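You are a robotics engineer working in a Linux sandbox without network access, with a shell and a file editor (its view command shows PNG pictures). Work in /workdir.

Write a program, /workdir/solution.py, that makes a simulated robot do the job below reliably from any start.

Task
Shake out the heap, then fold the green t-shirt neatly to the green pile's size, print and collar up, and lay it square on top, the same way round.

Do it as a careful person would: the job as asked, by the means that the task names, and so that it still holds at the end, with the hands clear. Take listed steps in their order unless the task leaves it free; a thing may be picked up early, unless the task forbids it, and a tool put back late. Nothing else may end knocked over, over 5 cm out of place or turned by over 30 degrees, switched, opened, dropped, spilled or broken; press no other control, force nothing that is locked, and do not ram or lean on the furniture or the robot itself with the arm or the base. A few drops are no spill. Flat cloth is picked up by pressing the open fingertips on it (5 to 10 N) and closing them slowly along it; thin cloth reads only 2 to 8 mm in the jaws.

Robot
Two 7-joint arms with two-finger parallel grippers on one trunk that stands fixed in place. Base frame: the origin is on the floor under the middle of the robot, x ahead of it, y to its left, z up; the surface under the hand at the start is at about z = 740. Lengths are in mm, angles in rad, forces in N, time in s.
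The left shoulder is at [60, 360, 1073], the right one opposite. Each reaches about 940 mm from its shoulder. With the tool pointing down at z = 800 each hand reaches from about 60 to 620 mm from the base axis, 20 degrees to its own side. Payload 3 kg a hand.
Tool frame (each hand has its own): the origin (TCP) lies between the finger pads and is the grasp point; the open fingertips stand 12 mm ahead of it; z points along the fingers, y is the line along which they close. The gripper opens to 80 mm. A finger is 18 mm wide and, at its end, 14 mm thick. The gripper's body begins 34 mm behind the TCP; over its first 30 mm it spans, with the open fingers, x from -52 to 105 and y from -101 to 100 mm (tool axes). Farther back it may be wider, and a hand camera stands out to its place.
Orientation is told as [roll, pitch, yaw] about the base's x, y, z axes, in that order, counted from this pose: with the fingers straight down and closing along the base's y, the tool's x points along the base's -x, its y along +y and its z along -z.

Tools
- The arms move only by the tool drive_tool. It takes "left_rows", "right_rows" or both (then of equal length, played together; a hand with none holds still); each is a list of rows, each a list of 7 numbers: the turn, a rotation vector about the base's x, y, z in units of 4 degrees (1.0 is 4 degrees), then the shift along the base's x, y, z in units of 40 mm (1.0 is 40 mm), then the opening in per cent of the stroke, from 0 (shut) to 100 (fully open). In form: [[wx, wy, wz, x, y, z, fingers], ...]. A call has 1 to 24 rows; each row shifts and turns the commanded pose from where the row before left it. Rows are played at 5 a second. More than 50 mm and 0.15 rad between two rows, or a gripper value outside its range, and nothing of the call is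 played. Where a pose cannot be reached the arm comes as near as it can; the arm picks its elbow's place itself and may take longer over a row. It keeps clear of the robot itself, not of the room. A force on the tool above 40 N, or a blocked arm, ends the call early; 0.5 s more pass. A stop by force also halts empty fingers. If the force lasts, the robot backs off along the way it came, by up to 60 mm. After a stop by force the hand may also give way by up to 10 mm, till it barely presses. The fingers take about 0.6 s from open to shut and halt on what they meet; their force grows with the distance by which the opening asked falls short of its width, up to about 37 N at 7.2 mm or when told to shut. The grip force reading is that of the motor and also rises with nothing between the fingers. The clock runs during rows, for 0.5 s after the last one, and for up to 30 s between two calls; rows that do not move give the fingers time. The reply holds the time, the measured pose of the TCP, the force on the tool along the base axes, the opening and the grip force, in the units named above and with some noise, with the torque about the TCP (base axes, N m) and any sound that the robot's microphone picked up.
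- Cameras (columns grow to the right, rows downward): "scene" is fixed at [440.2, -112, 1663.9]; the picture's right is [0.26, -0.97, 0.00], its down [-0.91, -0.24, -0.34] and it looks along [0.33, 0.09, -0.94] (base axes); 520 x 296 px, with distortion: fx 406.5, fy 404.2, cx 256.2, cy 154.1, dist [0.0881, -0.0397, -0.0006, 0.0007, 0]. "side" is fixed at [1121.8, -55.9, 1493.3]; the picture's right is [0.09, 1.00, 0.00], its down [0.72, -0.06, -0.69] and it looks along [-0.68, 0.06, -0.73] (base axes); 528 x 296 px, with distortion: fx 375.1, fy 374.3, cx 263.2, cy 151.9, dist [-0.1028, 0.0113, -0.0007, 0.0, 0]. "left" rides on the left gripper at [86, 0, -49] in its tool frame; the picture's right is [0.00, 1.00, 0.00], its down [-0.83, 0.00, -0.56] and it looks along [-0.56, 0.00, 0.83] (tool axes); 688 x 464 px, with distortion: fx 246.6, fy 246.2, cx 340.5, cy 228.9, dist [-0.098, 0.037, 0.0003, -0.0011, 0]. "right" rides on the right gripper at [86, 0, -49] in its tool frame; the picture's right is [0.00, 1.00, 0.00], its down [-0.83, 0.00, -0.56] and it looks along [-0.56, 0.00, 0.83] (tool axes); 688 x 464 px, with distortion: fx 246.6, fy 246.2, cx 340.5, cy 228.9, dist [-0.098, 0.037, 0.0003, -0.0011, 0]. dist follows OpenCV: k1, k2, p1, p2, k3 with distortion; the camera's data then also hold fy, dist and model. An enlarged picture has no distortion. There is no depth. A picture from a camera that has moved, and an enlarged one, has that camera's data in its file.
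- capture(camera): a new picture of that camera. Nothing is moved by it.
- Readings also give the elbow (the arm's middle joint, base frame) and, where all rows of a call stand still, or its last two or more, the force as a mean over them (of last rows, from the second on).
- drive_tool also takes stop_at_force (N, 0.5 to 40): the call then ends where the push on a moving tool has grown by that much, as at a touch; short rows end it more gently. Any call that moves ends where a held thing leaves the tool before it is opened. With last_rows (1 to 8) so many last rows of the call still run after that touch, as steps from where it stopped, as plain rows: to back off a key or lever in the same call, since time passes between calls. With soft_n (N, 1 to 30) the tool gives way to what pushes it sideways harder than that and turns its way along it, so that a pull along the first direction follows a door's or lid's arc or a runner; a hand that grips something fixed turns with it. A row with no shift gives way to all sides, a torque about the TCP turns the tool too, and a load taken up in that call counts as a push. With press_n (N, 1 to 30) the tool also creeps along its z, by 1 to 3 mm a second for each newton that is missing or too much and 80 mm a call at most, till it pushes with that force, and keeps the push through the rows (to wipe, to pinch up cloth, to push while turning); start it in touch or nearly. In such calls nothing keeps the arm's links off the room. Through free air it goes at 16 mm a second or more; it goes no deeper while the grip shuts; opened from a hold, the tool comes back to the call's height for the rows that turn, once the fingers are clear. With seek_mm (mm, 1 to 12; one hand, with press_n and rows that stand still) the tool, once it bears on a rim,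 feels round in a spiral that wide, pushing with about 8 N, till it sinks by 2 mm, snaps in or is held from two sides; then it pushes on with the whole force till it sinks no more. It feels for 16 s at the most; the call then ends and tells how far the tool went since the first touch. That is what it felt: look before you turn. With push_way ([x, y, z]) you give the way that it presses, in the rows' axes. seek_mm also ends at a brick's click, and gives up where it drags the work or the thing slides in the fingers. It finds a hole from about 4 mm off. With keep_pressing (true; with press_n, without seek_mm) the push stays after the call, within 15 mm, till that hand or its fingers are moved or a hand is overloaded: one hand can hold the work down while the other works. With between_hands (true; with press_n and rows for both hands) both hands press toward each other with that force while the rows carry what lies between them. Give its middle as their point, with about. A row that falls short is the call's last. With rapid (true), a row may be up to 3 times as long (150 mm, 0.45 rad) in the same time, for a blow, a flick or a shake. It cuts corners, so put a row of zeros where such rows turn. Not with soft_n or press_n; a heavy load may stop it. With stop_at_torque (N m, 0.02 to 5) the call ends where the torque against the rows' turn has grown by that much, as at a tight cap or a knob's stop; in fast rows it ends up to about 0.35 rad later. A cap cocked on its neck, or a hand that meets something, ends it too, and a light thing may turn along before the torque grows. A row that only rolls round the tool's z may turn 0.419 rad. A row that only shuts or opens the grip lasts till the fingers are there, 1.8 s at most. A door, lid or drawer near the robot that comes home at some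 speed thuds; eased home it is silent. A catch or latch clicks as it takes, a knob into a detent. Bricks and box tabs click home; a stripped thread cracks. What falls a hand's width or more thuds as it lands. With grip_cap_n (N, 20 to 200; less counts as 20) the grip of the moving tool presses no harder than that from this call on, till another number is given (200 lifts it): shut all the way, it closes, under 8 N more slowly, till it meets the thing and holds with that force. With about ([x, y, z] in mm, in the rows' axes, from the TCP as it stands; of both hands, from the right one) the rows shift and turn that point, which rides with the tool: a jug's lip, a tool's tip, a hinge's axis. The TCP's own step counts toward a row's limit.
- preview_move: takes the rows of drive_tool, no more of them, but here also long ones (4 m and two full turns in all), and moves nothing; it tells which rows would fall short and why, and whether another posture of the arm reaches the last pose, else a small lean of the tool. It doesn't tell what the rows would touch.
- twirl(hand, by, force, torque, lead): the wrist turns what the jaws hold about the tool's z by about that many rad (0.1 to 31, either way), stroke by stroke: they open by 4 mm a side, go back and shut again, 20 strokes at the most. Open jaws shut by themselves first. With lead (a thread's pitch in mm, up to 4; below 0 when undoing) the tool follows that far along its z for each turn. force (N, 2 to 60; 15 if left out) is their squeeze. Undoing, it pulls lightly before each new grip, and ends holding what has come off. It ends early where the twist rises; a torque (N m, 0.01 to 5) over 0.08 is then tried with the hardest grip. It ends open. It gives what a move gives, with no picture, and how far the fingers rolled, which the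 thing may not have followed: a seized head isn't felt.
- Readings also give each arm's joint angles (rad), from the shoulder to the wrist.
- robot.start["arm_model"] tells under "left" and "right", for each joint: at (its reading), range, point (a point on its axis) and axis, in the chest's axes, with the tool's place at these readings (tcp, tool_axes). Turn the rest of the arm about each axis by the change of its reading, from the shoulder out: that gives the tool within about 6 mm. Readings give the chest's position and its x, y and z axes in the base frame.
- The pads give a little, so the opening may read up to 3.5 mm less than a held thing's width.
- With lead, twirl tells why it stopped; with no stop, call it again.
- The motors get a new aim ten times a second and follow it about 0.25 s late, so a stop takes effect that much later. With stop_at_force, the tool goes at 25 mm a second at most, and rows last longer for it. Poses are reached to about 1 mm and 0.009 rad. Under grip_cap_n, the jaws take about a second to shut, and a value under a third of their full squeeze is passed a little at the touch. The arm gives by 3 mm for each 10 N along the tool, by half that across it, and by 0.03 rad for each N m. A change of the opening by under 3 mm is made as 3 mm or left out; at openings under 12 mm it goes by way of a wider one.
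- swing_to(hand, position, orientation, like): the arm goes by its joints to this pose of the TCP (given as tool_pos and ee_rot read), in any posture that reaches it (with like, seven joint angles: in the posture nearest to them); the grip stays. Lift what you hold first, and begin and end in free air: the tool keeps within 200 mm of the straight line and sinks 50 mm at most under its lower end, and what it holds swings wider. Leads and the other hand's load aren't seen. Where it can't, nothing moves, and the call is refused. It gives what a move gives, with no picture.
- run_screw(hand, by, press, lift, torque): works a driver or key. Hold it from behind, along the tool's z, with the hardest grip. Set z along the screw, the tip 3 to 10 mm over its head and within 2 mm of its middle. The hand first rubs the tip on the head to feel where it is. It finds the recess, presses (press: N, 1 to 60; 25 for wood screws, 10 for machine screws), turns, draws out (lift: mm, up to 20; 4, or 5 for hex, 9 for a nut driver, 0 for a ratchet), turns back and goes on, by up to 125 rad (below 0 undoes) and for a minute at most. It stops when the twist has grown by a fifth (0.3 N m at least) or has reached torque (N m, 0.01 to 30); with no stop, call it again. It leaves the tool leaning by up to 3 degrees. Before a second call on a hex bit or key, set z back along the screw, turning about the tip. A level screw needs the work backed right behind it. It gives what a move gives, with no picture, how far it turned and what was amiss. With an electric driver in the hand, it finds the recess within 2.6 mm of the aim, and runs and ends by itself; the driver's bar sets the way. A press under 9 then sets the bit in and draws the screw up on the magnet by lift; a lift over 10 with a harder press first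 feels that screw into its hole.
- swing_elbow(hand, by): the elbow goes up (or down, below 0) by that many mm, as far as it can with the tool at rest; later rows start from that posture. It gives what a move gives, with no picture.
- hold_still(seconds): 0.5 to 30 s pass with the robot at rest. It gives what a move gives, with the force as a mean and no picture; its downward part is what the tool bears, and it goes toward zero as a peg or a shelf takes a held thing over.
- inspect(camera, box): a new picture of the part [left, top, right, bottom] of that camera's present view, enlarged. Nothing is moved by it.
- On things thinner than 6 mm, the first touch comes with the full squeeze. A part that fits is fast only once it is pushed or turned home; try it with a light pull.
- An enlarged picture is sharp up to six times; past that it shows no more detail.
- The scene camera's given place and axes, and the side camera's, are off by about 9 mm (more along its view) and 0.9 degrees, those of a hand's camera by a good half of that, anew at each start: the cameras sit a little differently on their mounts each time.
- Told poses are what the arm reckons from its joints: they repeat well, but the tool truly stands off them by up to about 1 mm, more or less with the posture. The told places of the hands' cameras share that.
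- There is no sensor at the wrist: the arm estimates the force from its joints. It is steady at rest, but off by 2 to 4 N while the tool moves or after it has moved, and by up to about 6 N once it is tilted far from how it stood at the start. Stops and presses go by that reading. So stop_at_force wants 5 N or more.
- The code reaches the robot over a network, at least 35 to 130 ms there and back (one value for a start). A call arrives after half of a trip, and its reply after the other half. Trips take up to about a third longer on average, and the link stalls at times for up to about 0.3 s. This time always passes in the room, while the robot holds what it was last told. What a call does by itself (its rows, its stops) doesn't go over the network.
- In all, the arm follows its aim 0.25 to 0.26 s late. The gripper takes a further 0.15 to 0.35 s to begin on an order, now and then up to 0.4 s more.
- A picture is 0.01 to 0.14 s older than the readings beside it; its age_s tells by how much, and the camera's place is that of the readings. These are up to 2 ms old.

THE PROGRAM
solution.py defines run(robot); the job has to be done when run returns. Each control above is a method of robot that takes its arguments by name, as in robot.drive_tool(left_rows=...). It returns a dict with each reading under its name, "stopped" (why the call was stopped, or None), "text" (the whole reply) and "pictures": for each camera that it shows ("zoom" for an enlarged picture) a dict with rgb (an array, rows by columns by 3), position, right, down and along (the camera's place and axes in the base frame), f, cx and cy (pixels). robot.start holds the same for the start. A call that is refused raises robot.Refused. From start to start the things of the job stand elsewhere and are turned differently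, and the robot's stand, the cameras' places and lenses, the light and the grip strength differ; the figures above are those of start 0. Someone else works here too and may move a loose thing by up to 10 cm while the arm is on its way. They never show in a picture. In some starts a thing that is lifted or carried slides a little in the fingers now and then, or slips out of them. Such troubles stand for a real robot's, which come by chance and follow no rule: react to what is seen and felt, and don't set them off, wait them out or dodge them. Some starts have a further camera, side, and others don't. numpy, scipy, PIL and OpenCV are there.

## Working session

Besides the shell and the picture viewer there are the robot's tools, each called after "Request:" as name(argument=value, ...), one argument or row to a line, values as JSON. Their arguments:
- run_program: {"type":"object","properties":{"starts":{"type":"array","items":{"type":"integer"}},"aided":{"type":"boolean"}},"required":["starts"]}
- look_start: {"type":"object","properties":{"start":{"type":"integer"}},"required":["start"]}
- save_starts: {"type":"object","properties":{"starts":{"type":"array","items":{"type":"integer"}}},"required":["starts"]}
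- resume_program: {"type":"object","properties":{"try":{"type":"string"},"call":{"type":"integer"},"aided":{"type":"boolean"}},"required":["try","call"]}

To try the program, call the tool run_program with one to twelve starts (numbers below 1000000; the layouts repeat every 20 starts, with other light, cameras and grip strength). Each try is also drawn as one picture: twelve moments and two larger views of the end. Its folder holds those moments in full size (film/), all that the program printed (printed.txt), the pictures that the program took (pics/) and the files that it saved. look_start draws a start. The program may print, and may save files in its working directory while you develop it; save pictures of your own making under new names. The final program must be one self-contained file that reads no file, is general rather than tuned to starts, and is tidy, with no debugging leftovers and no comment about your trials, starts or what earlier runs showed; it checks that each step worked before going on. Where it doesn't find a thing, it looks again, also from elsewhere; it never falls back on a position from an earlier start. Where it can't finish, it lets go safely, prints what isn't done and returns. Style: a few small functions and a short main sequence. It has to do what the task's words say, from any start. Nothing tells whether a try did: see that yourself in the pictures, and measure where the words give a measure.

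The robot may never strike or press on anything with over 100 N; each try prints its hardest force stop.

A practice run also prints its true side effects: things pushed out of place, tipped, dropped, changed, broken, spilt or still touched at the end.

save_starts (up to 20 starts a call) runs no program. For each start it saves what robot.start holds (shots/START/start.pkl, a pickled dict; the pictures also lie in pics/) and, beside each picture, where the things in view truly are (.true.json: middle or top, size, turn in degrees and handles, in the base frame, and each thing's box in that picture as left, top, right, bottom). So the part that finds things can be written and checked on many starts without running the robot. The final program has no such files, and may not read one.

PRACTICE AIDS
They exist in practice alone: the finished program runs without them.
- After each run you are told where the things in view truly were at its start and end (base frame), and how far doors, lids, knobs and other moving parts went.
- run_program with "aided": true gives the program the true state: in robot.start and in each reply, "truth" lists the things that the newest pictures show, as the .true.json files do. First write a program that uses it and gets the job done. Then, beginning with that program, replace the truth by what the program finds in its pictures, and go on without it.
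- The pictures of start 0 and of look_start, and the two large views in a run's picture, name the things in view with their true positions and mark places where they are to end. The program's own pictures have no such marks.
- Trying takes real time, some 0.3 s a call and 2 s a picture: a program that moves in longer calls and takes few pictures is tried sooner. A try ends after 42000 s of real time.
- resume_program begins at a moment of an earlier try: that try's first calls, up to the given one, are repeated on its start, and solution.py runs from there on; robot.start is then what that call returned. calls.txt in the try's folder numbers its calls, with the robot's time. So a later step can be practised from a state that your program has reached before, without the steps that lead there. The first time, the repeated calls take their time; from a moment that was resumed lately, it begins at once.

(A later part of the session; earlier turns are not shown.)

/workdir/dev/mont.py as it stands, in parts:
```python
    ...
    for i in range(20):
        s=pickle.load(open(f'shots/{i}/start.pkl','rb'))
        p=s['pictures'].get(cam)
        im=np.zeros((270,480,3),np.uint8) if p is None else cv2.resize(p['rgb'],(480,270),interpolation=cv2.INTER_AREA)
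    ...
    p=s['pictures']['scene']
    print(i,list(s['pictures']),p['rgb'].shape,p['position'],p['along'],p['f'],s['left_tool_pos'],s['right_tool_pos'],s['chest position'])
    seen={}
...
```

View /workdir/dev/m_scene.png

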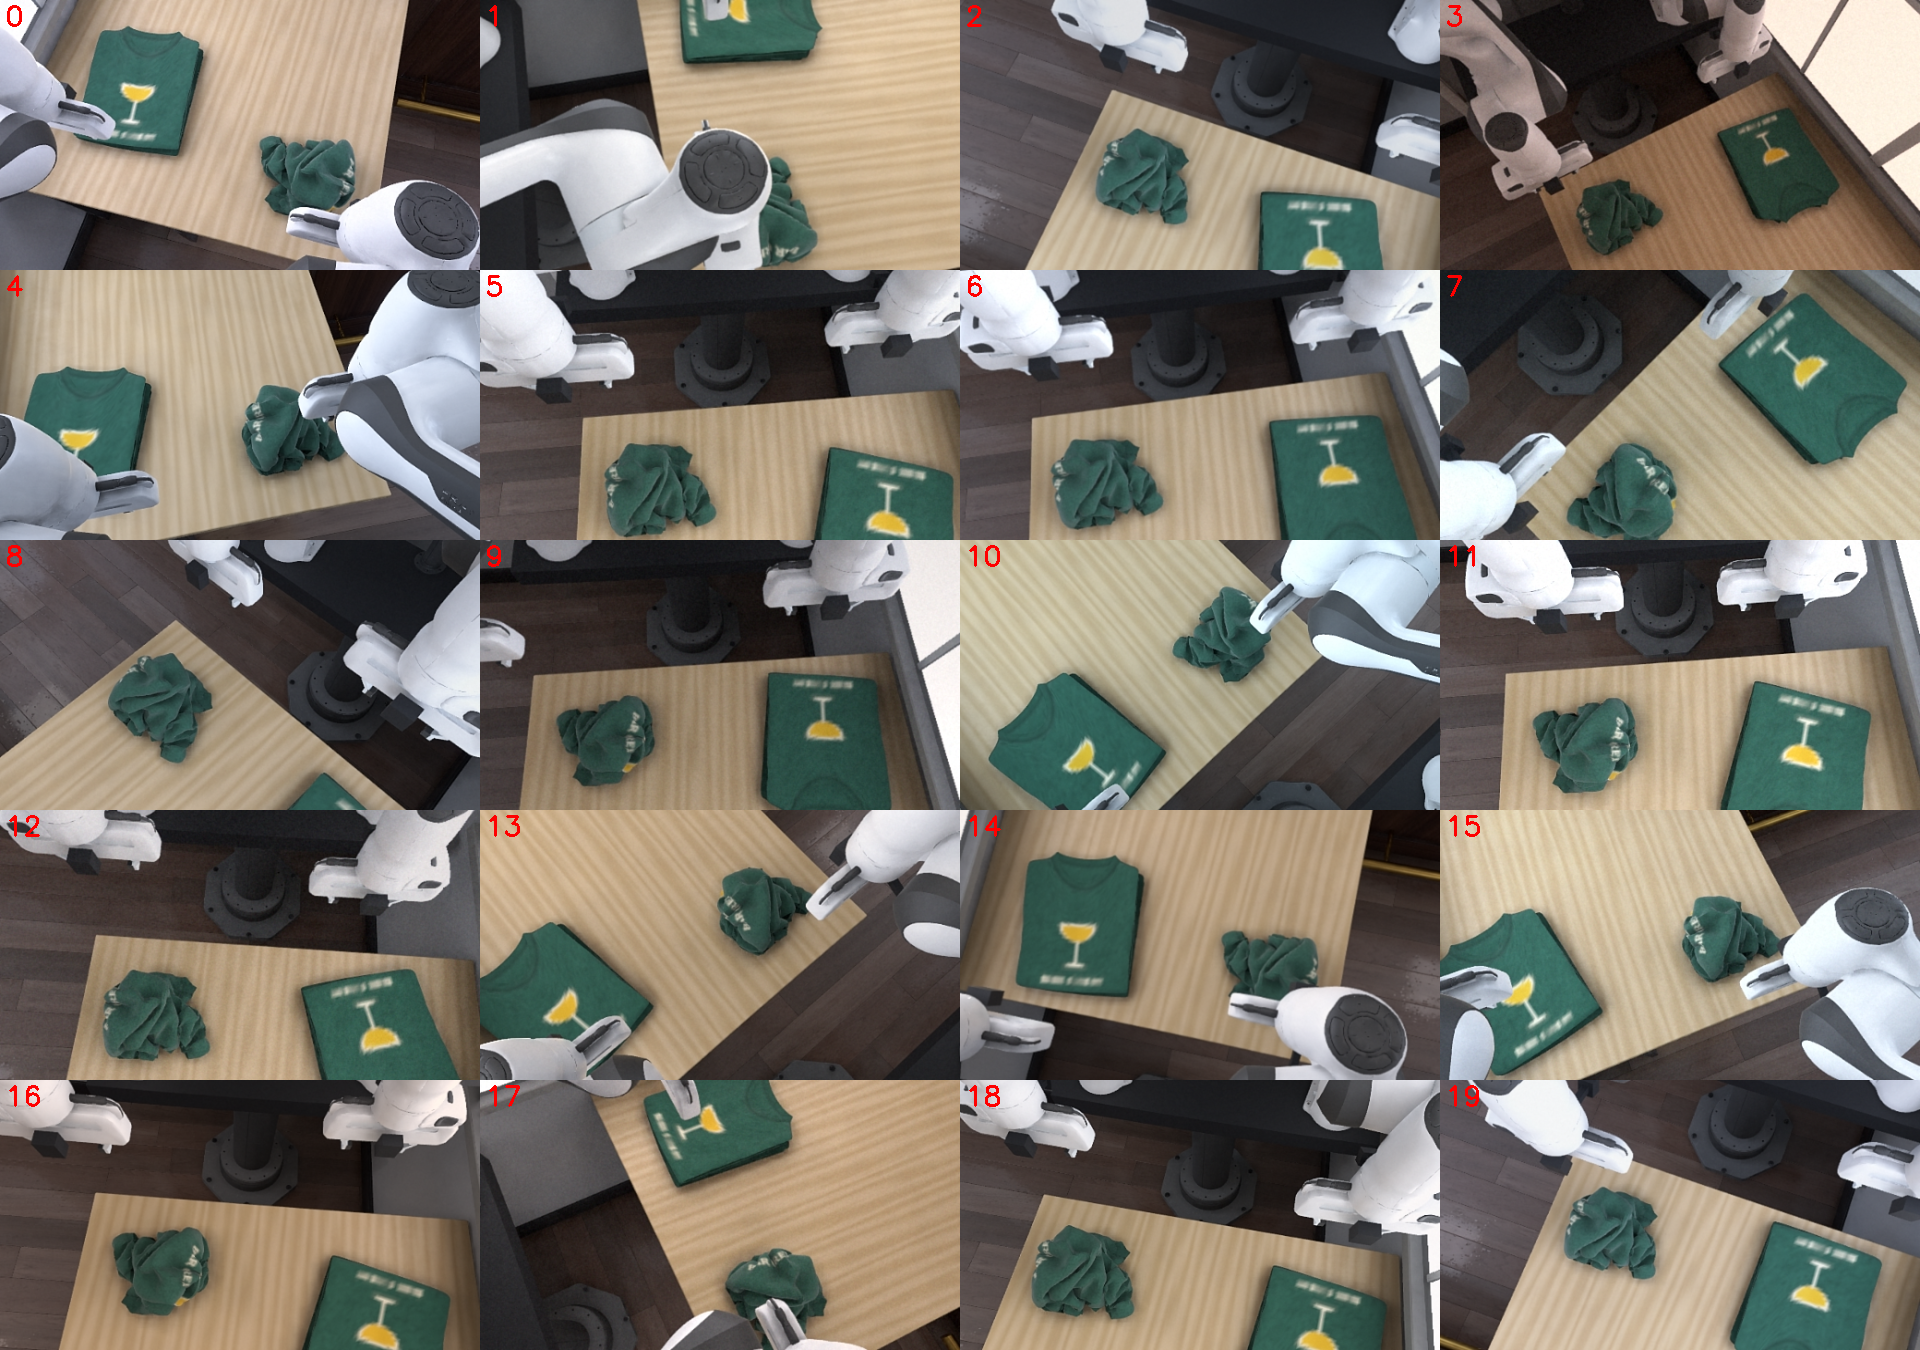

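View /workdir/dev/m_right.png

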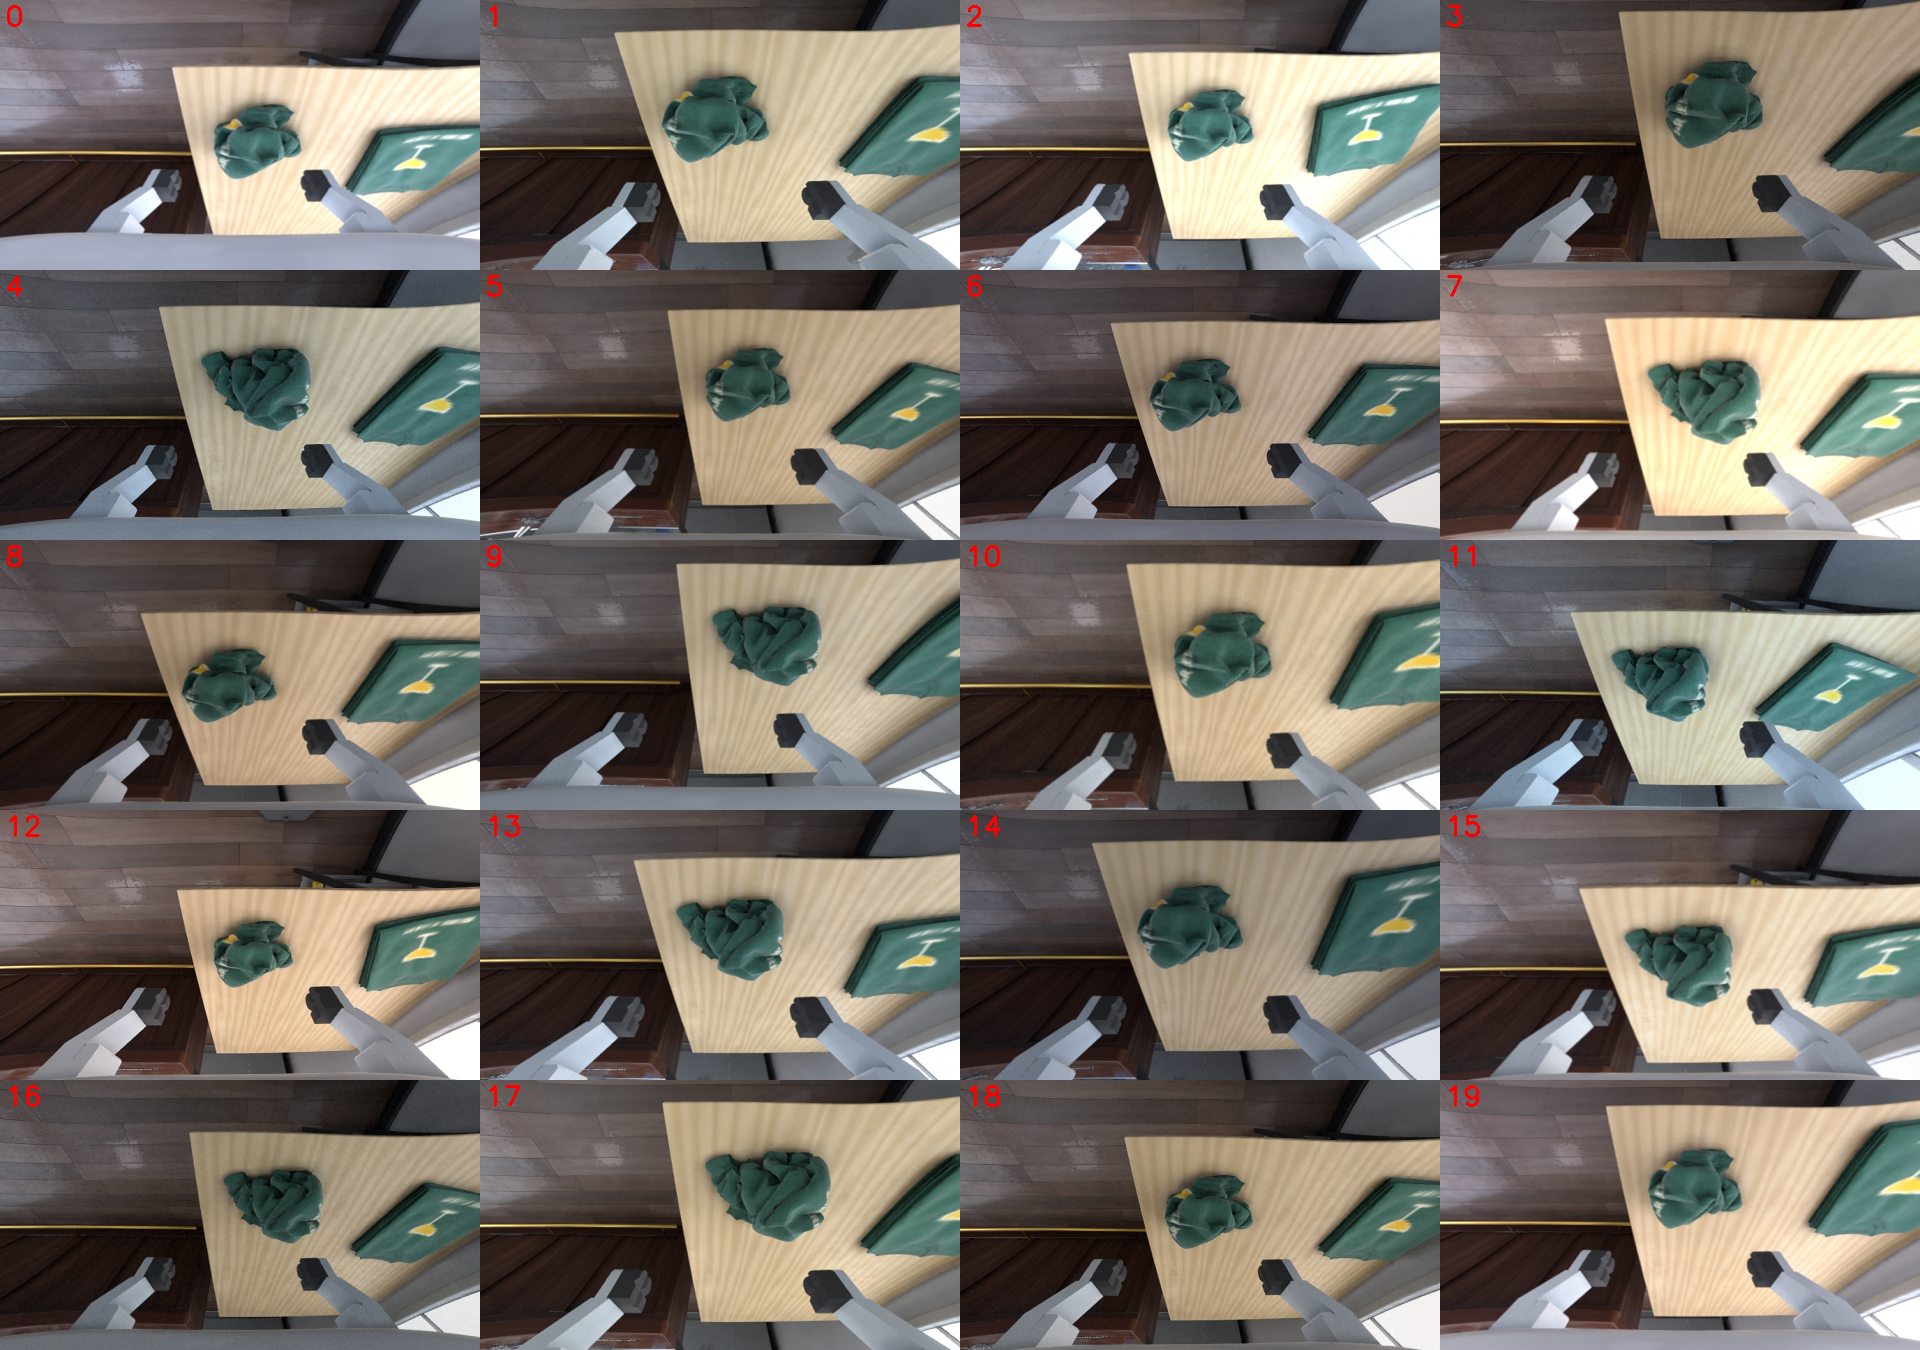

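View /workdir/dev/m_side.png

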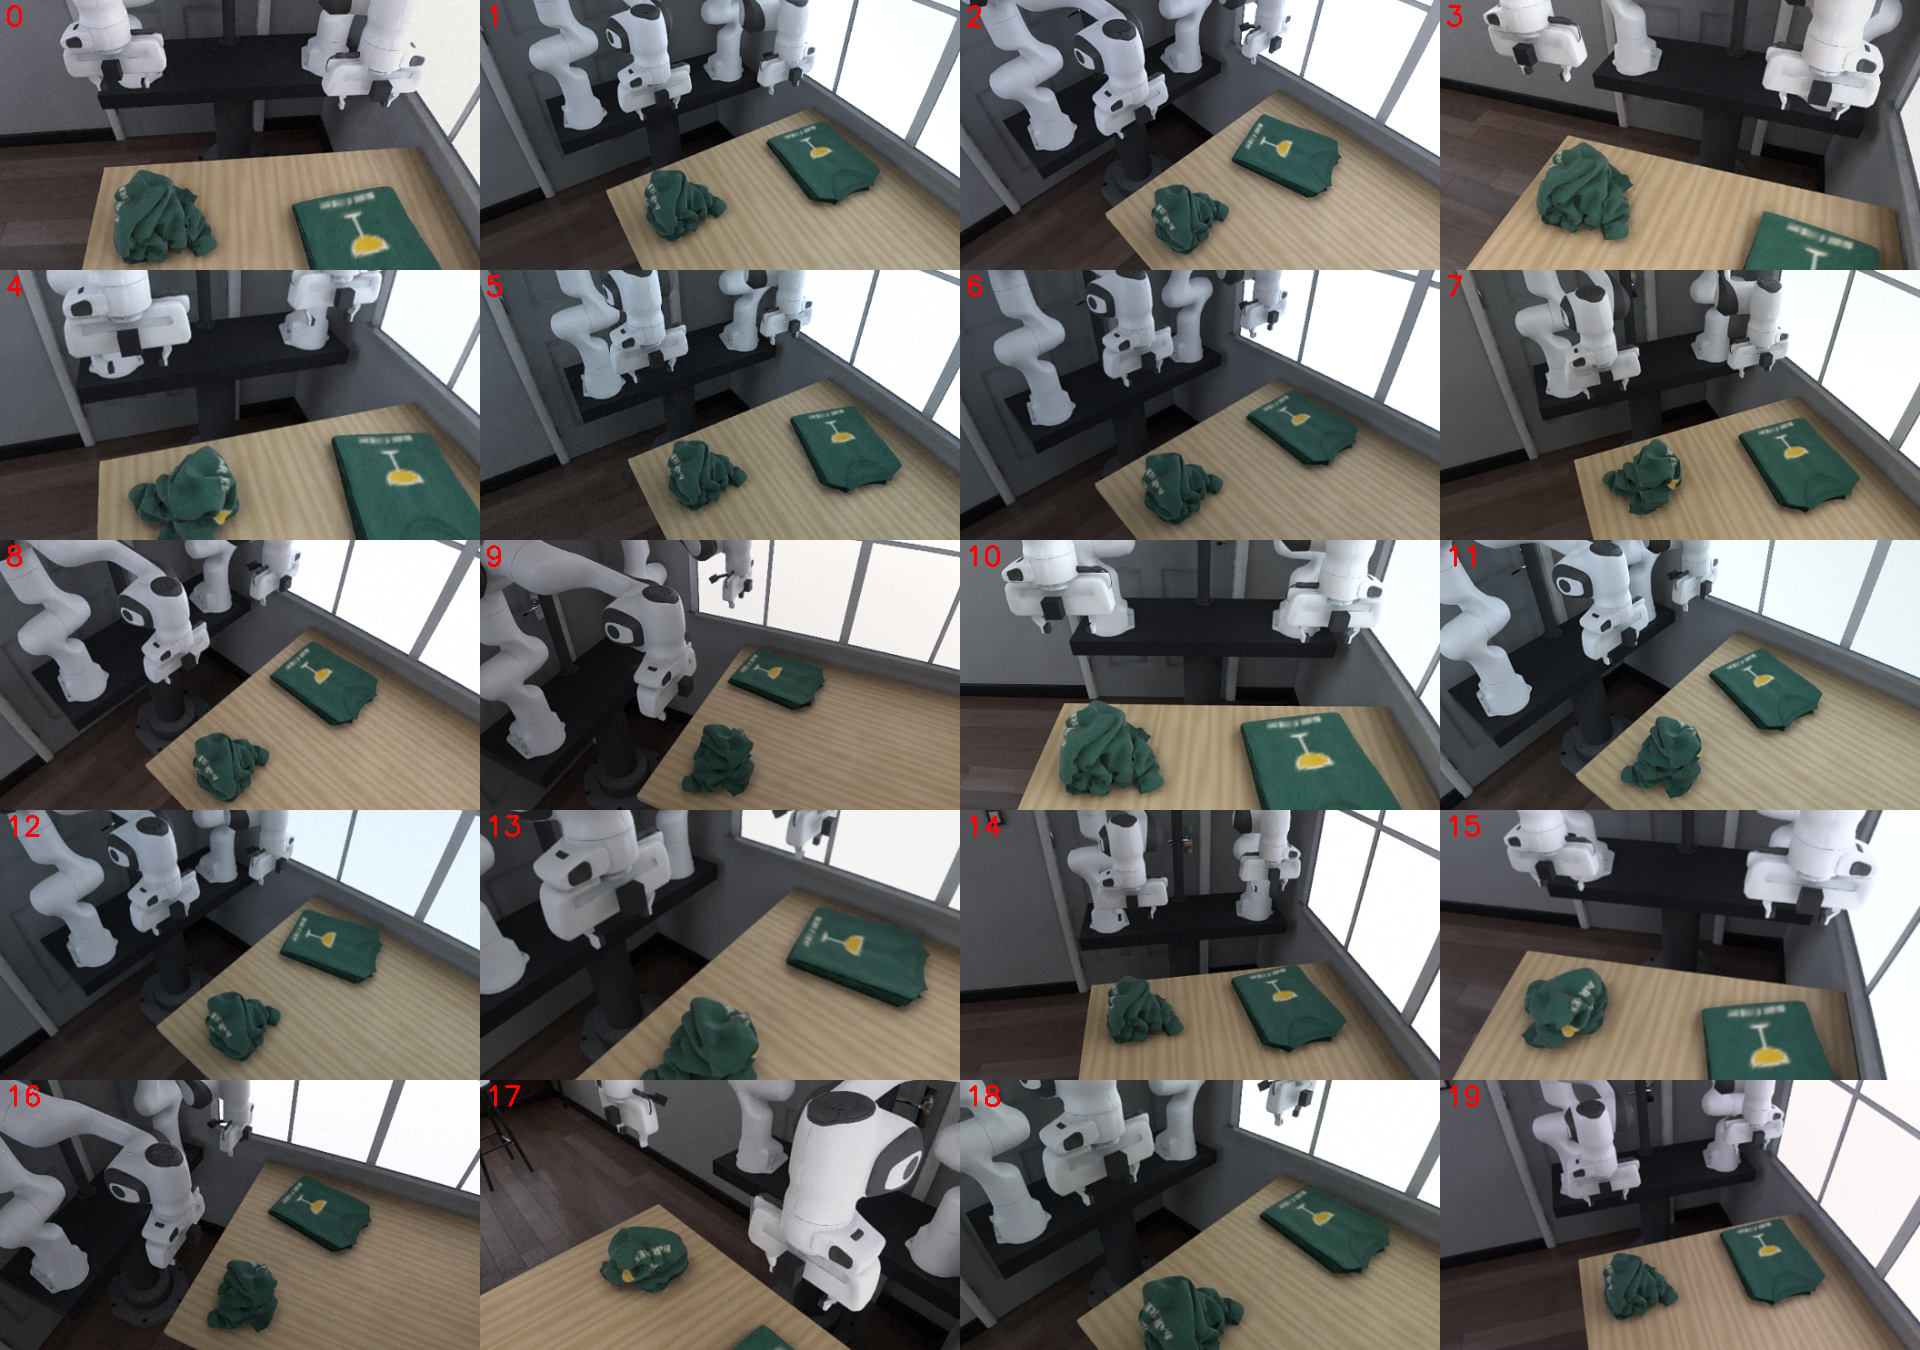

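View /workdir/dev/m_left.png

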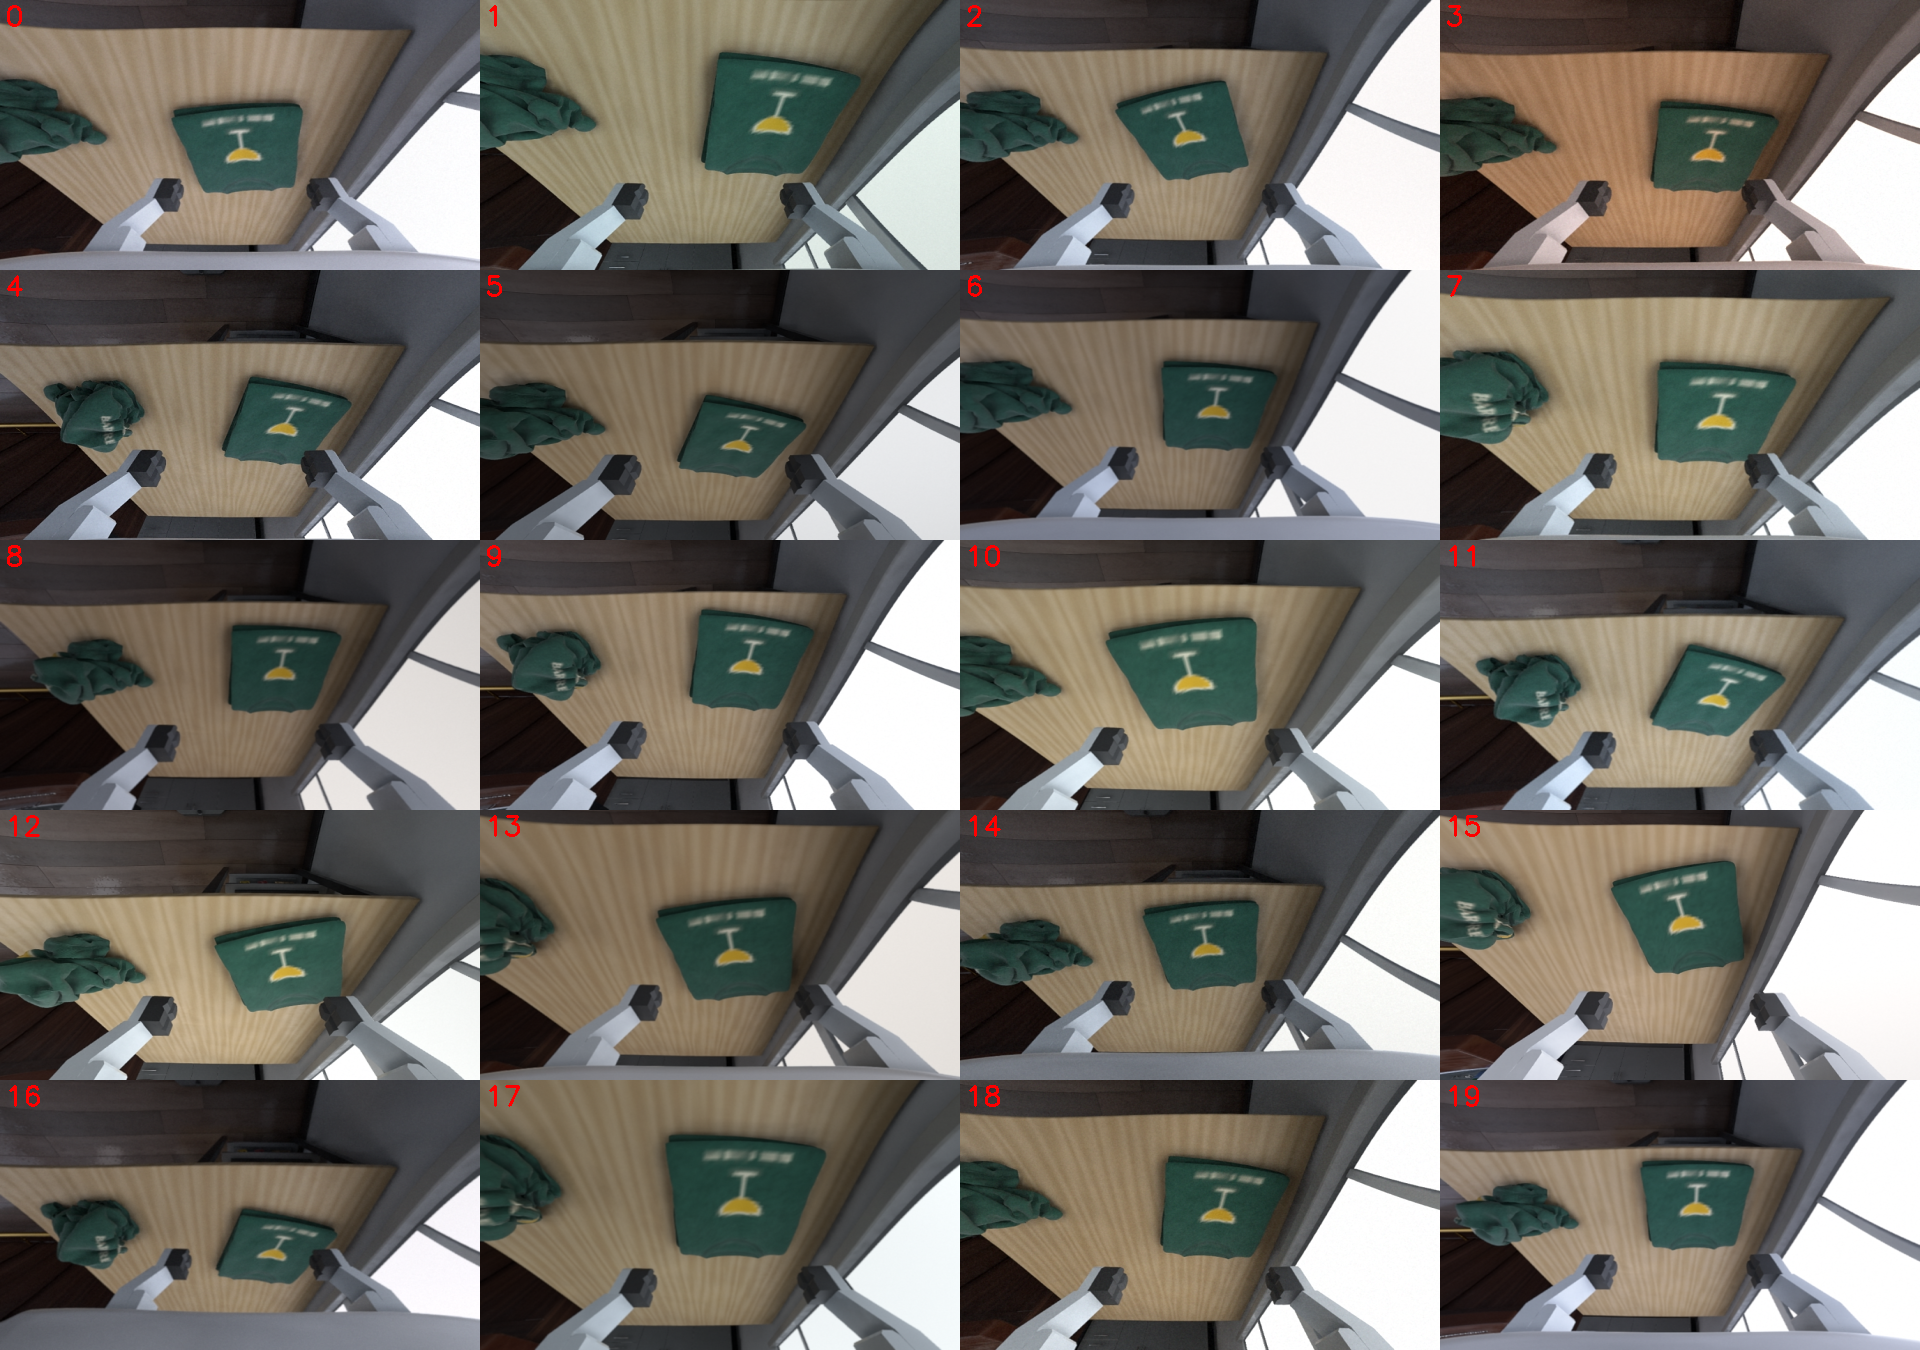

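```bash
cd /workdir; cat > dev/geo.py <<'E'
import pickle, numpy as np, cv2, json, glob
def project(p, P):
    P=np.asarray(P,float)
    d=P-np.asarray(p['position'])
    x=d@np.asarray(p['right']); y=d@np.asarray(p['down']); z=d@np.asarray(p['along'])
    ok=z>1
    z=np.where(ok,z,1)
    x=x/z;y=y/z
    k1,k2,p1,p2,k3=p.get('dist',[0]*5)
    r2=x*x+y*y
    g=1+k1*r2+k2*r2**2+k3*r2**3
    u=p['f']*(x*g+2*p1*x*y+p2*(r2+2*x*x))+p['cx']
    v=p.get('fy',p['f'])*(y*g+p1*(r2+2*y*y)+2*p2*x*y)+p['cy']
    ok&=r2<(3.5 if p['f']<330 else 1.0)
    return np.where(ok,u,-1),np.where(ok,v,-1)
def ortho(p,z=740,x0=300,x1=1700,y0=-600,y1=800,s=2.):
    X,Y=np.meshgrid(np.arange(x1,x0,-s),np.arange(y1,y0,-s),indexing='ij')
    u,v=project(p,np.stack([X,Y,np.full_like(X,z)],-1))
    return cv2.remap(np.ascontiguousarray(p['rgb']),u.astype('f4'),v.astype('f4'),cv2.INTER_LINEAR)
def grid(im,x0=300,x1=1700,y0=-600,y1=800,s=2.):
    im=im.copy()
    for x in range(int(np.ceil(x0/100))*100,x1,100):
        r=int((x1-x)/s); im[r,::4]=(255,0,0); cv2.putText(im,str(x),(0,r),0,0.35,(255,255,0),1)
    for y in range(int(np.ceil(y0/100))*100,y1,100):
        c=min(int((y1-y)/s),im.shape[1]-1); im[::4,c]=(255,0,0); cv2.putText(im,str(y),(c,10),0,0.35,(255,255,0),1)
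    return im
def load(png):
    p=json.load(open(png[:-4]+'.json')); p['rgb']=cv2.imread(png)[...,::-1].copy(); return p
if __name__=='__main__':
    ims=[]
    for i,c in [(0,'left'),(0,'right'),(0,'scene'),(9,'side')]:
        s=pickle.load(open(f'shots/{i}/start.pkl','rb'))
        ims.append(grid(ortho(s['pictures'][c])))
    cv2.imwrite('dev/o.png',np.vstack([np.hstack(ims[:2]),np.hstack(ims[2:])])[...,::-1])
    for i in range(20):
        s=pickle.load(open(f'shots/{i}/start.pkl','rb'))
        print(i,[(c,p['rgb'].shape[:2],p['f']) for c,p in s['pictures'].items()], s['pictures']['left']['position']-np.array(s['left_tool_pos']), s['pictures']['left']['along'])
E
python3 dev/geo.py; which gcc g++ cc clang; python3 --version; python3 -c "import numba" ; python3 -c "import torch"; python3 -c "import mujoco"; python3 -c "import sklearn"; python3 -c "import matplotlib"; lscpu | head -30
```

```text
Python 3.13.15Traceback (most recent call last):
  File "/workdir/dev/geo.py", line 33, in <module>
    ims.append(grid(ortho(s['pictures'][c])))
               ~~~~^^^^^^^^^^^^^^^^^^^^^^^^^
  File "/workdir/dev/geo.py", line 23, in grid
    r=int((x1-x)/s); im[r,::4]=(255,0,0); cv2.putText(im,str(x),(0,r),0,0.35,(255,255,0),1)
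                     ~~^^^^^^^
IndexError: index 700 is out of bounds for axis 0 with size 700
which: no gcc in (/usr/local/sbin:/usr/local/bin:/usr/sbin:/usr/bin:/sbin:/bin)
which: no g++ in (/usr/local/sbin:/usr/local/bin:/usr/sbin:/usr/bin:/sbin:/bin)
which: no cc in (/usr/local/sbin:/usr/local/bin:/usr/sbin:/usr/bin:/sbin:/bin)
which: no clang in (/usr/local/sbin:/usr/local/bin:/usr/sbin:/usr/bin:/sbin:/bin)
Traceback (most recent call last):
  File "<string>", line 1, in <module>
    import numba
ModuleNotFoundError: No module named 'numba'
Traceback (most recent call last):
  File "<string>", line 1, in <module>
    import torch
ModuleNotFoundError: No module named 'torch'
Traceback (most recent call last):
  File "<string>", line 1, in <module>
    import sklearn
ModuleNotFoundError: No module named 'sklearn'
Traceback (most recent call last):
  File "<string>", line 1, in <module>
    import matplotlib
ModuleNotFoundError: No module named 'matplotlib'
bash: lscpu: command not found
```

View /workdir/dev/o.png

```text
The path /workdir/dev/o.png does not exist. Please provide a valid path.
```

```bash
cd /workdir; sed -i 's/r=int((x1-x)\/s); /r=min(int((x1-x)\/s),im.shape[0]-1); /' dev/geo.py; python3 dev/geo.py; python3 -c "
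import importlib.metadata as m
print(sorted((d.metadata['Name'],d.version) for d in m.distributions()))"
```

```text
0 [('scene', (296, 520), 406.5), ('right', (464, 688), 246.6), ('left', (464, 688), 246.6), ('side', (296, 528), 375.1)] [-87.1  -0.4  50. ] [ 5.611e-01  1.000e-04 -8.278e-01]
1 [('scene', (296, 520), 406.5), ('right', (464, 688), 246.6), ('left', (464, 688), 246.6), ('side', (296, 528), 375.1)] [-87.3  -0.3  49.9] [ 5.633e-01  7.000e-04 -8.262e-01]
2 [('scene', (296, 520), 406.5), ('right', (464, 688), 246.6), ('left', (464, 688), 246.6), ('side', (296, 528), 375.1)] [-87.   -0.4  50.1] [ 5.622e-01  7.000e-04 -8.270e-01]
3 [('scene', (296, 520), 406.5), ('right', (464, 688), 246.6), ('left', (464, 688), 246.6), ('side', (296, 528), 375.1)] [-87.5  -0.5  49.8] [ 5.632e-01 -6.000e-04 -8.263e-01]
4 [('scene', (296, 520), 406.5), ('right', (464, 688), 246.6), ('left', (464, 688), 246.6), ('side', (296, 528), 375.1)] [-87.5  -0.3  49.6] [ 0.5633 -0.0022 -0.8263]
5 [('scene', (296, 520), 406.5), ('right', (464, 688), 246.6), ('left', (464, 688), 246.6), ('side', (296, 528), 375.1)] [-87.4  -0.2  50. ] [ 0.5614  0.0012 -0.8275]
6 [('scene', (296, 520), 406.5), ('right', (464, 688), 246.6), ('left', (464, 688), 246.6), ('side', (296, 528), 375.1)] [-87.5  -0.6  50.1] [ 5.631e-01 -3.000e-04 -8.264e-01]
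7 [('scene', (296, 520), 406.5), ('right', (464, 688), 246.6), ('left', (464, 688), 246.6), ('side', (296, 528), 375.1)] [-87.3   0.   50. ] [ 0.5624  0.0013 -0.8269]
8 [('scene', (296, 520), 406.5), ('right', (464, 688), 246.6), ('left', (464, 688), 246.6), ('side', (296, 528), 375.1)] [-87.7  -0.8  50.3] [ 0.5613  0.0012 -0.8275]
9 [('scene', (296, 520), 406.5), ('right', (464, 688), 246.6), ('left', (464, 688), 246.6), ('side', (296, 528), 375.1)] [-87.3  -0.2  50. ] [ 5.629e-01  4.000e-04 -8.265e-01]
10 [('scene', (296, 520), 406.5), ('right', (464, 688), 246.6), ('left', (464, 688), 246.6), ('side', (296, 528), 375.1)] [-87.1  -0.5  50.1] [ 5.613e-01  7.000e-04 -8.276e-01]
11 [('scene', (296, 520), 406.5), ('right', (464, 688), 246.6), ('left', (464, 688), 246.6), ('side', (296, 528), 375.1)] [-87.5  -0.3  50. ] [ 0.5613 -0.0014 -0.8276]
12 [('scene', (296, 520), 406.5), ('right', (464, 688), 246.6), ('left', (464, 688), 246.6), ('side', (296, 528), 375.1)] [-87.3  -0.4  50.2] [ 5.627e-01 -1.000e-04 -8.267e-01]
13 [('scene', (296, 520), 406.5), ('right', (464, 688), 246.6), ('left', (464, 688), 246.6), ('side', (296, 528), 371.6)] [-87.5  -0.5  50. ] [ 5.62e-01 -4.00e-04 -8.27e-01]
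14 [('scene', (296, 520), 406.5), ('right', (464, 688), 246.6), ('left', (464, 688), 246.6), ('side', (296, 528), 375.1)] [-87.2  -0.5  50.1] [ 5.619e-01  1.000e-04 -8.272e-01]
15 [('scene', (296, 520), 406.5), ('right', (464, 688), 246.6), ('left', (464, 688), 246.6), ('side', (296, 528), 375.1)] [-87.4  -0.4  49.9] [ 5.629e-01 -5.000e-04 -8.265e-01]
16 [('scene', (296, 520), 406.5), ('right', (464, 688), 246.6), ('left', (464, 688), 246.6), ('side', (296, 528), 375.1)] [-87.4  -0.4  49.9] [ 0.5621 -0.0015 -0.827 ]
17 [('scene', (296, 520), 406.5), ('right', (464, 688), 246.6), ('left', (464, 688), 246.6), ('side', (296, 528), 375.1)] [-87.3  -0.5  49.7] [ 0.5626  0.0016 -0.8267]
18 [('scene', (296, 520), 406.5), ('right', (464, 688), 246.6), ('left', (464, 688), 246.6), ('side', (296, 528), 333.4)] [-87.2  -0.3  50.1] [ 5.622e-01 -8.000e-04 -8.269e-01]
19 [('scene', (296, 520), 406.5), ('right', (464, 688), 246.6), ('left', (464, 688), 246.6), ('side', (296, 528), 375.1)] [-87.1  -0.8  50. ] [ 5.628e-01  5.000e-04 -8.266e-01]
[('PyOpenGL', '3.1.10'), ('absl-py', '2.2.2'), ('etils', '1.12.0'), ('fsspec', '2024.12.0'), ('glfw', '2.10.0'), ('importlib_resources', '6.4.4'), ('mujoco', '3.10.0'), ('numpy', '2.3.5'), ('opencv-python-headless', '4.12.0.88'), ('pillow', '12.3.0'), ('scipy', '1.16.1'), ('typing_extensions', '4.15.0'), ('zipp', '3.21.0')]
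```

View /workdir/dev/o.png

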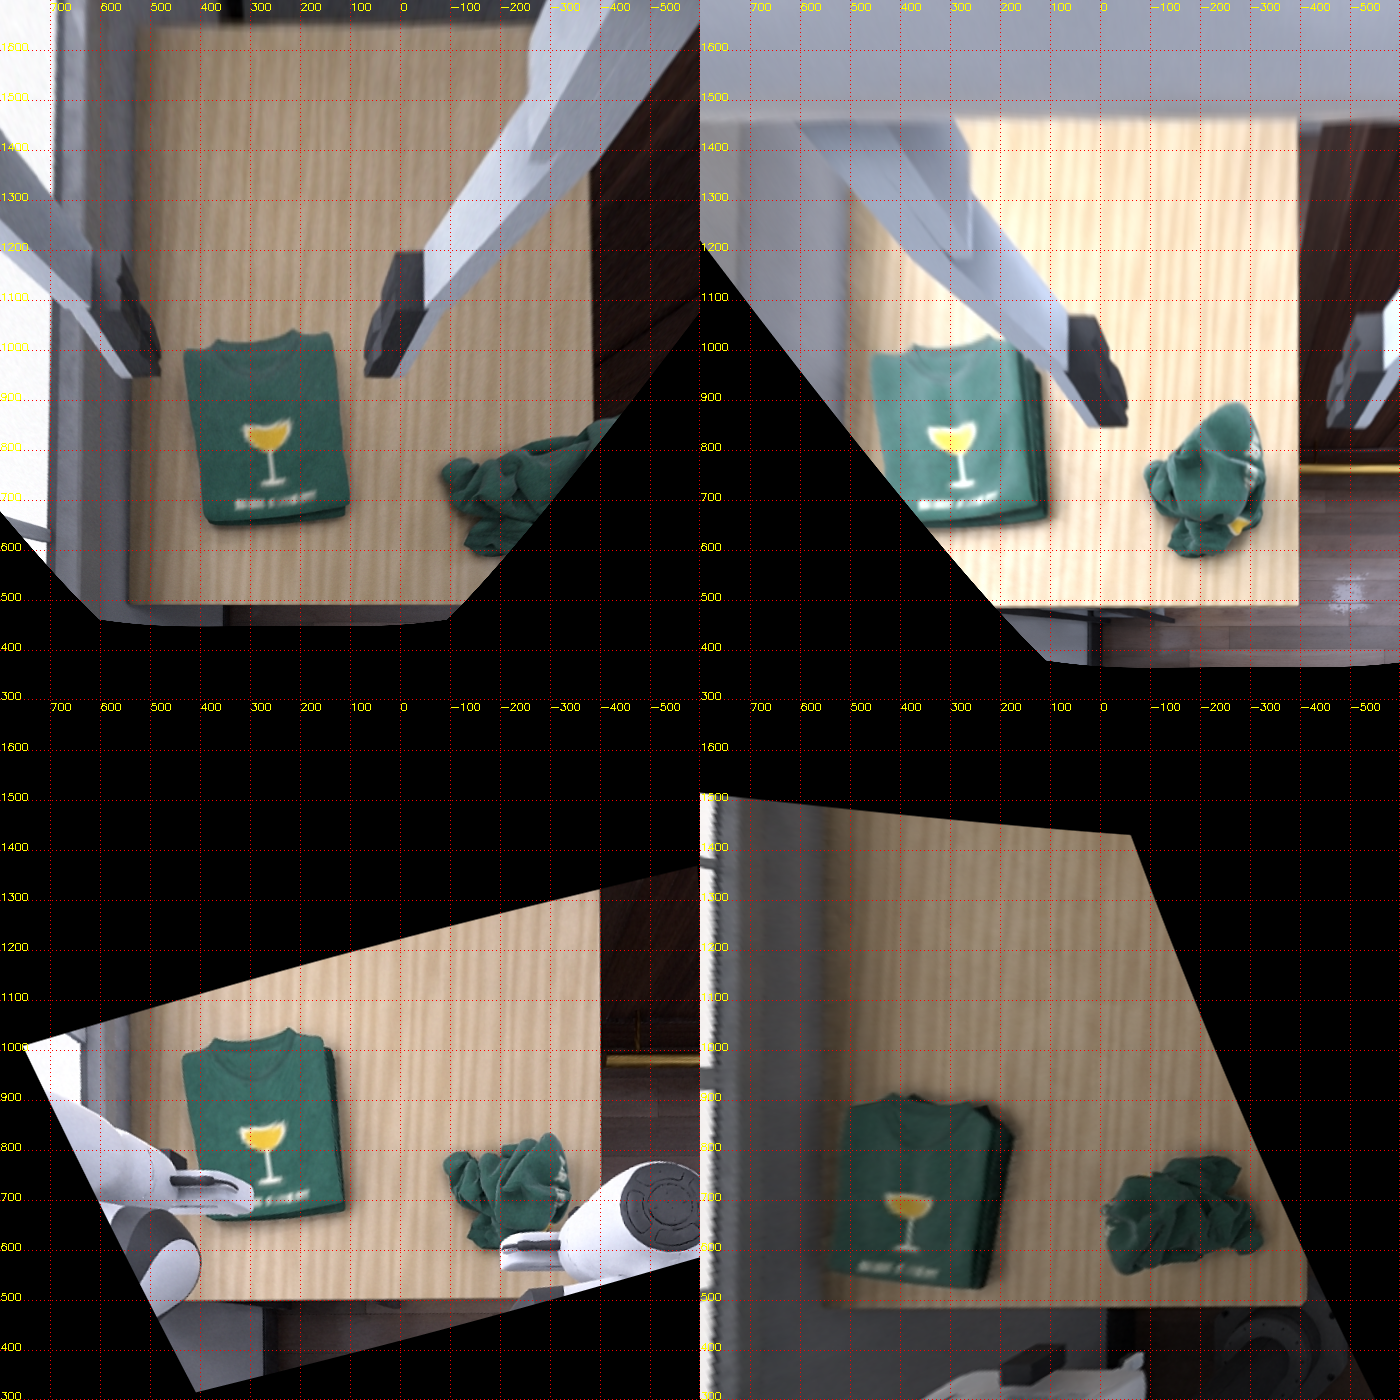

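```bash
cd /workdir; cat > dev/base.py <<'E'
import time
import cv2
import numpy as np
from scipy.spatial.transform import Rotation as Rot

DOWN = np.diag([-1.0, 1.0, -1.0])
HANDS = ("left", "right")

def rpy(roll=0, pitch=0, yaw=0):
    return Rot.from_euler("xyz", [roll, pitch, yaw], degrees=True).as_matrix() @ DOWN

def frame(z, y):
    z = np.array(z, float); z /= np.linalg.norm(z)
    y = np.array(y, float); y -= z * (y @ z); y /= np.linalg.norm(y)
    return np.column_stack([np.cross(y, z), y, z])

class Bot:
    def __init__(self, robot):
        self.robot = robot
        self.now = dict(robot.start)
        self.grip = {h: (100.0 if self.now[h + "_width"] > 70 else 0.0 if self.now[h + "_width"] < 15 else self.now[h + "_width"]/0.8) for h in HANDS}
    def take(self, r):
        self.now.update(r)
        return r
    def pos(self, h): return np.array(self.now[h + "_tool_pos"], float)
    def rot(self, h): return Rot.from_euler("xyz", self.now[h + "_ee_rot"]).as_matrix() @ DOWN
    def width(self, h): return self.now[h + "_width"]
    def play(self, paths, **opt):
        """paths: hand -> list of (pos, rot, grip), one a row"""
        n = len(next(iter(paths.values())))
        for k in range(0, n, 24):
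            args = {}
            for h, path in paths.items():
                p, R = (self.pos(h), self.rot(h)) if k == 0 else path[k - 1][:2]
                rows = []
                for q, S, g in path[k:k + 24]:
                    w = Rot.from_matrix(S @ R.T).as_rotvec(degrees=True) / 4
                    rows.append([float(v) for v in (*w, *((np.array(q) - p) / 40), g)])
                    p, R = np.array(q, float), S
                    self.grip[h] = g
                args[h + "_rows"] = rows
            t=time.time()
            r = self.take(self.robot.drive_tool(**args, **opt))
            if r["stopped"]:
                print("stopped:", r["stopped"])
                break
        return r
    def go(self, speed=200, n=None, hold=0, opt={}, **goals):
        """goals: hand=(pos, rot, grip), None keeps"""
        ends = {}
        need = 1
        for h, g in goals.items():
            g = tuple(g) + (None,) * (3 - len(g))
            p = self.pos(h) if g[0] is None else np.array(g[0], float)
            R = self.rot(h) if g[1] is None else g[1]
            w = Rot.from_matrix(R @ self.rot(h).T).as_rotvec()
            ends[h] = (p, w, self.grip[h] if g[2] is None else g[2])
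            need = max(need, np.linalg.norm(p - self.pos(h)) / (speed / 5), np.linalg.norm(w) / 0.14)
        n = max(n or 1, int(np.ceil(need)))
        paths = {}
        for h, (p, w, g) in ends.items():
            paths[h] = [(self.pos(h) + (p - self.pos(h)) * s, Rot.from_rotvec(w * s).as_matrix() @ self.rot(h), self.grip[h] + (g - self.grip[h]) * s)
                        for s in list(np.arange(1, n + 1) / n) + [1] * hold]
        return self.play(paths, **opt)
    def snap(self, *cams):
        out = {}
        for c in cams:
            r = self.take(self.robot.capture(camera=c))
            out[c] = r["pictures"][c]
        return out
    def say(self, tag=""):
        n = self.now
        print(tag, "t=%.1f" % n["time"], "wall=%.0f" % (time.time() - T0), *[f"{h[0]}: {n[h+'_tool_pos']} {np.round(np.degrees(n[h+'_ee_rot']))} w={n[h+'_width']} F={n[h+'_contact_force']}" for h in HANDS], flush=True)
    def truth(self):
        for t in self.now.get("truth", []) if isinstance(self.now.get("truth", []), list) else self.now["truth"]["things"]:
            if t["name"] == "green t-shirt":
                print({k: v for k, v in t.items() if k not in ("name", "box")})
                return t
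T0 = time.time()
E
cat > dev/mk.sh <<'E'
#!/bin/bash
# build solution.py from dev parts
cd /workdir; cat "$@" > solution.py
E
chmod +x dev/mk.sh
cat > dev/e1.py <<'E'

def run(robot):
    import os
    print(os.getcwd(), os.listdir('.'))
    b = Bot(robot)
    print(robot.start.get("truth"))
    r = b.go(right=([690, -240, 950], rpy()), left=([450, 300, 1200], rpy()))
    print(r["text"]); print(list(r), list(r["pictures"]))
    b.say("above")
    r = b.go(right=([690, -240, 820],), speed=100)
    b.say("down")
    r = b.go(right=(None, None, 0), n=5, hold=3)
    print(r["text"])
    b.say("shut")
    b.snap("right", "side")
    b.say("snap")
    r = b.go(right=([620, -150, 1350],))
    b.say("up")
    b.snap("side", "left", "scene")
    b.truth()
    r = b.go(right=([380, -100, 1400],), left=([600, 350, 1100], frame([-0.5,-1,-0.5],[-1,0.5,0])))
    b.say("gap")
    b.snap("side", "left", "scene")
    b.truth()
    b.take(robot.hold_still(seconds=3))
    b.say("held")
E
dev/mk.sh dev/base.py dev/e1.py
```

```text
(no output)
```

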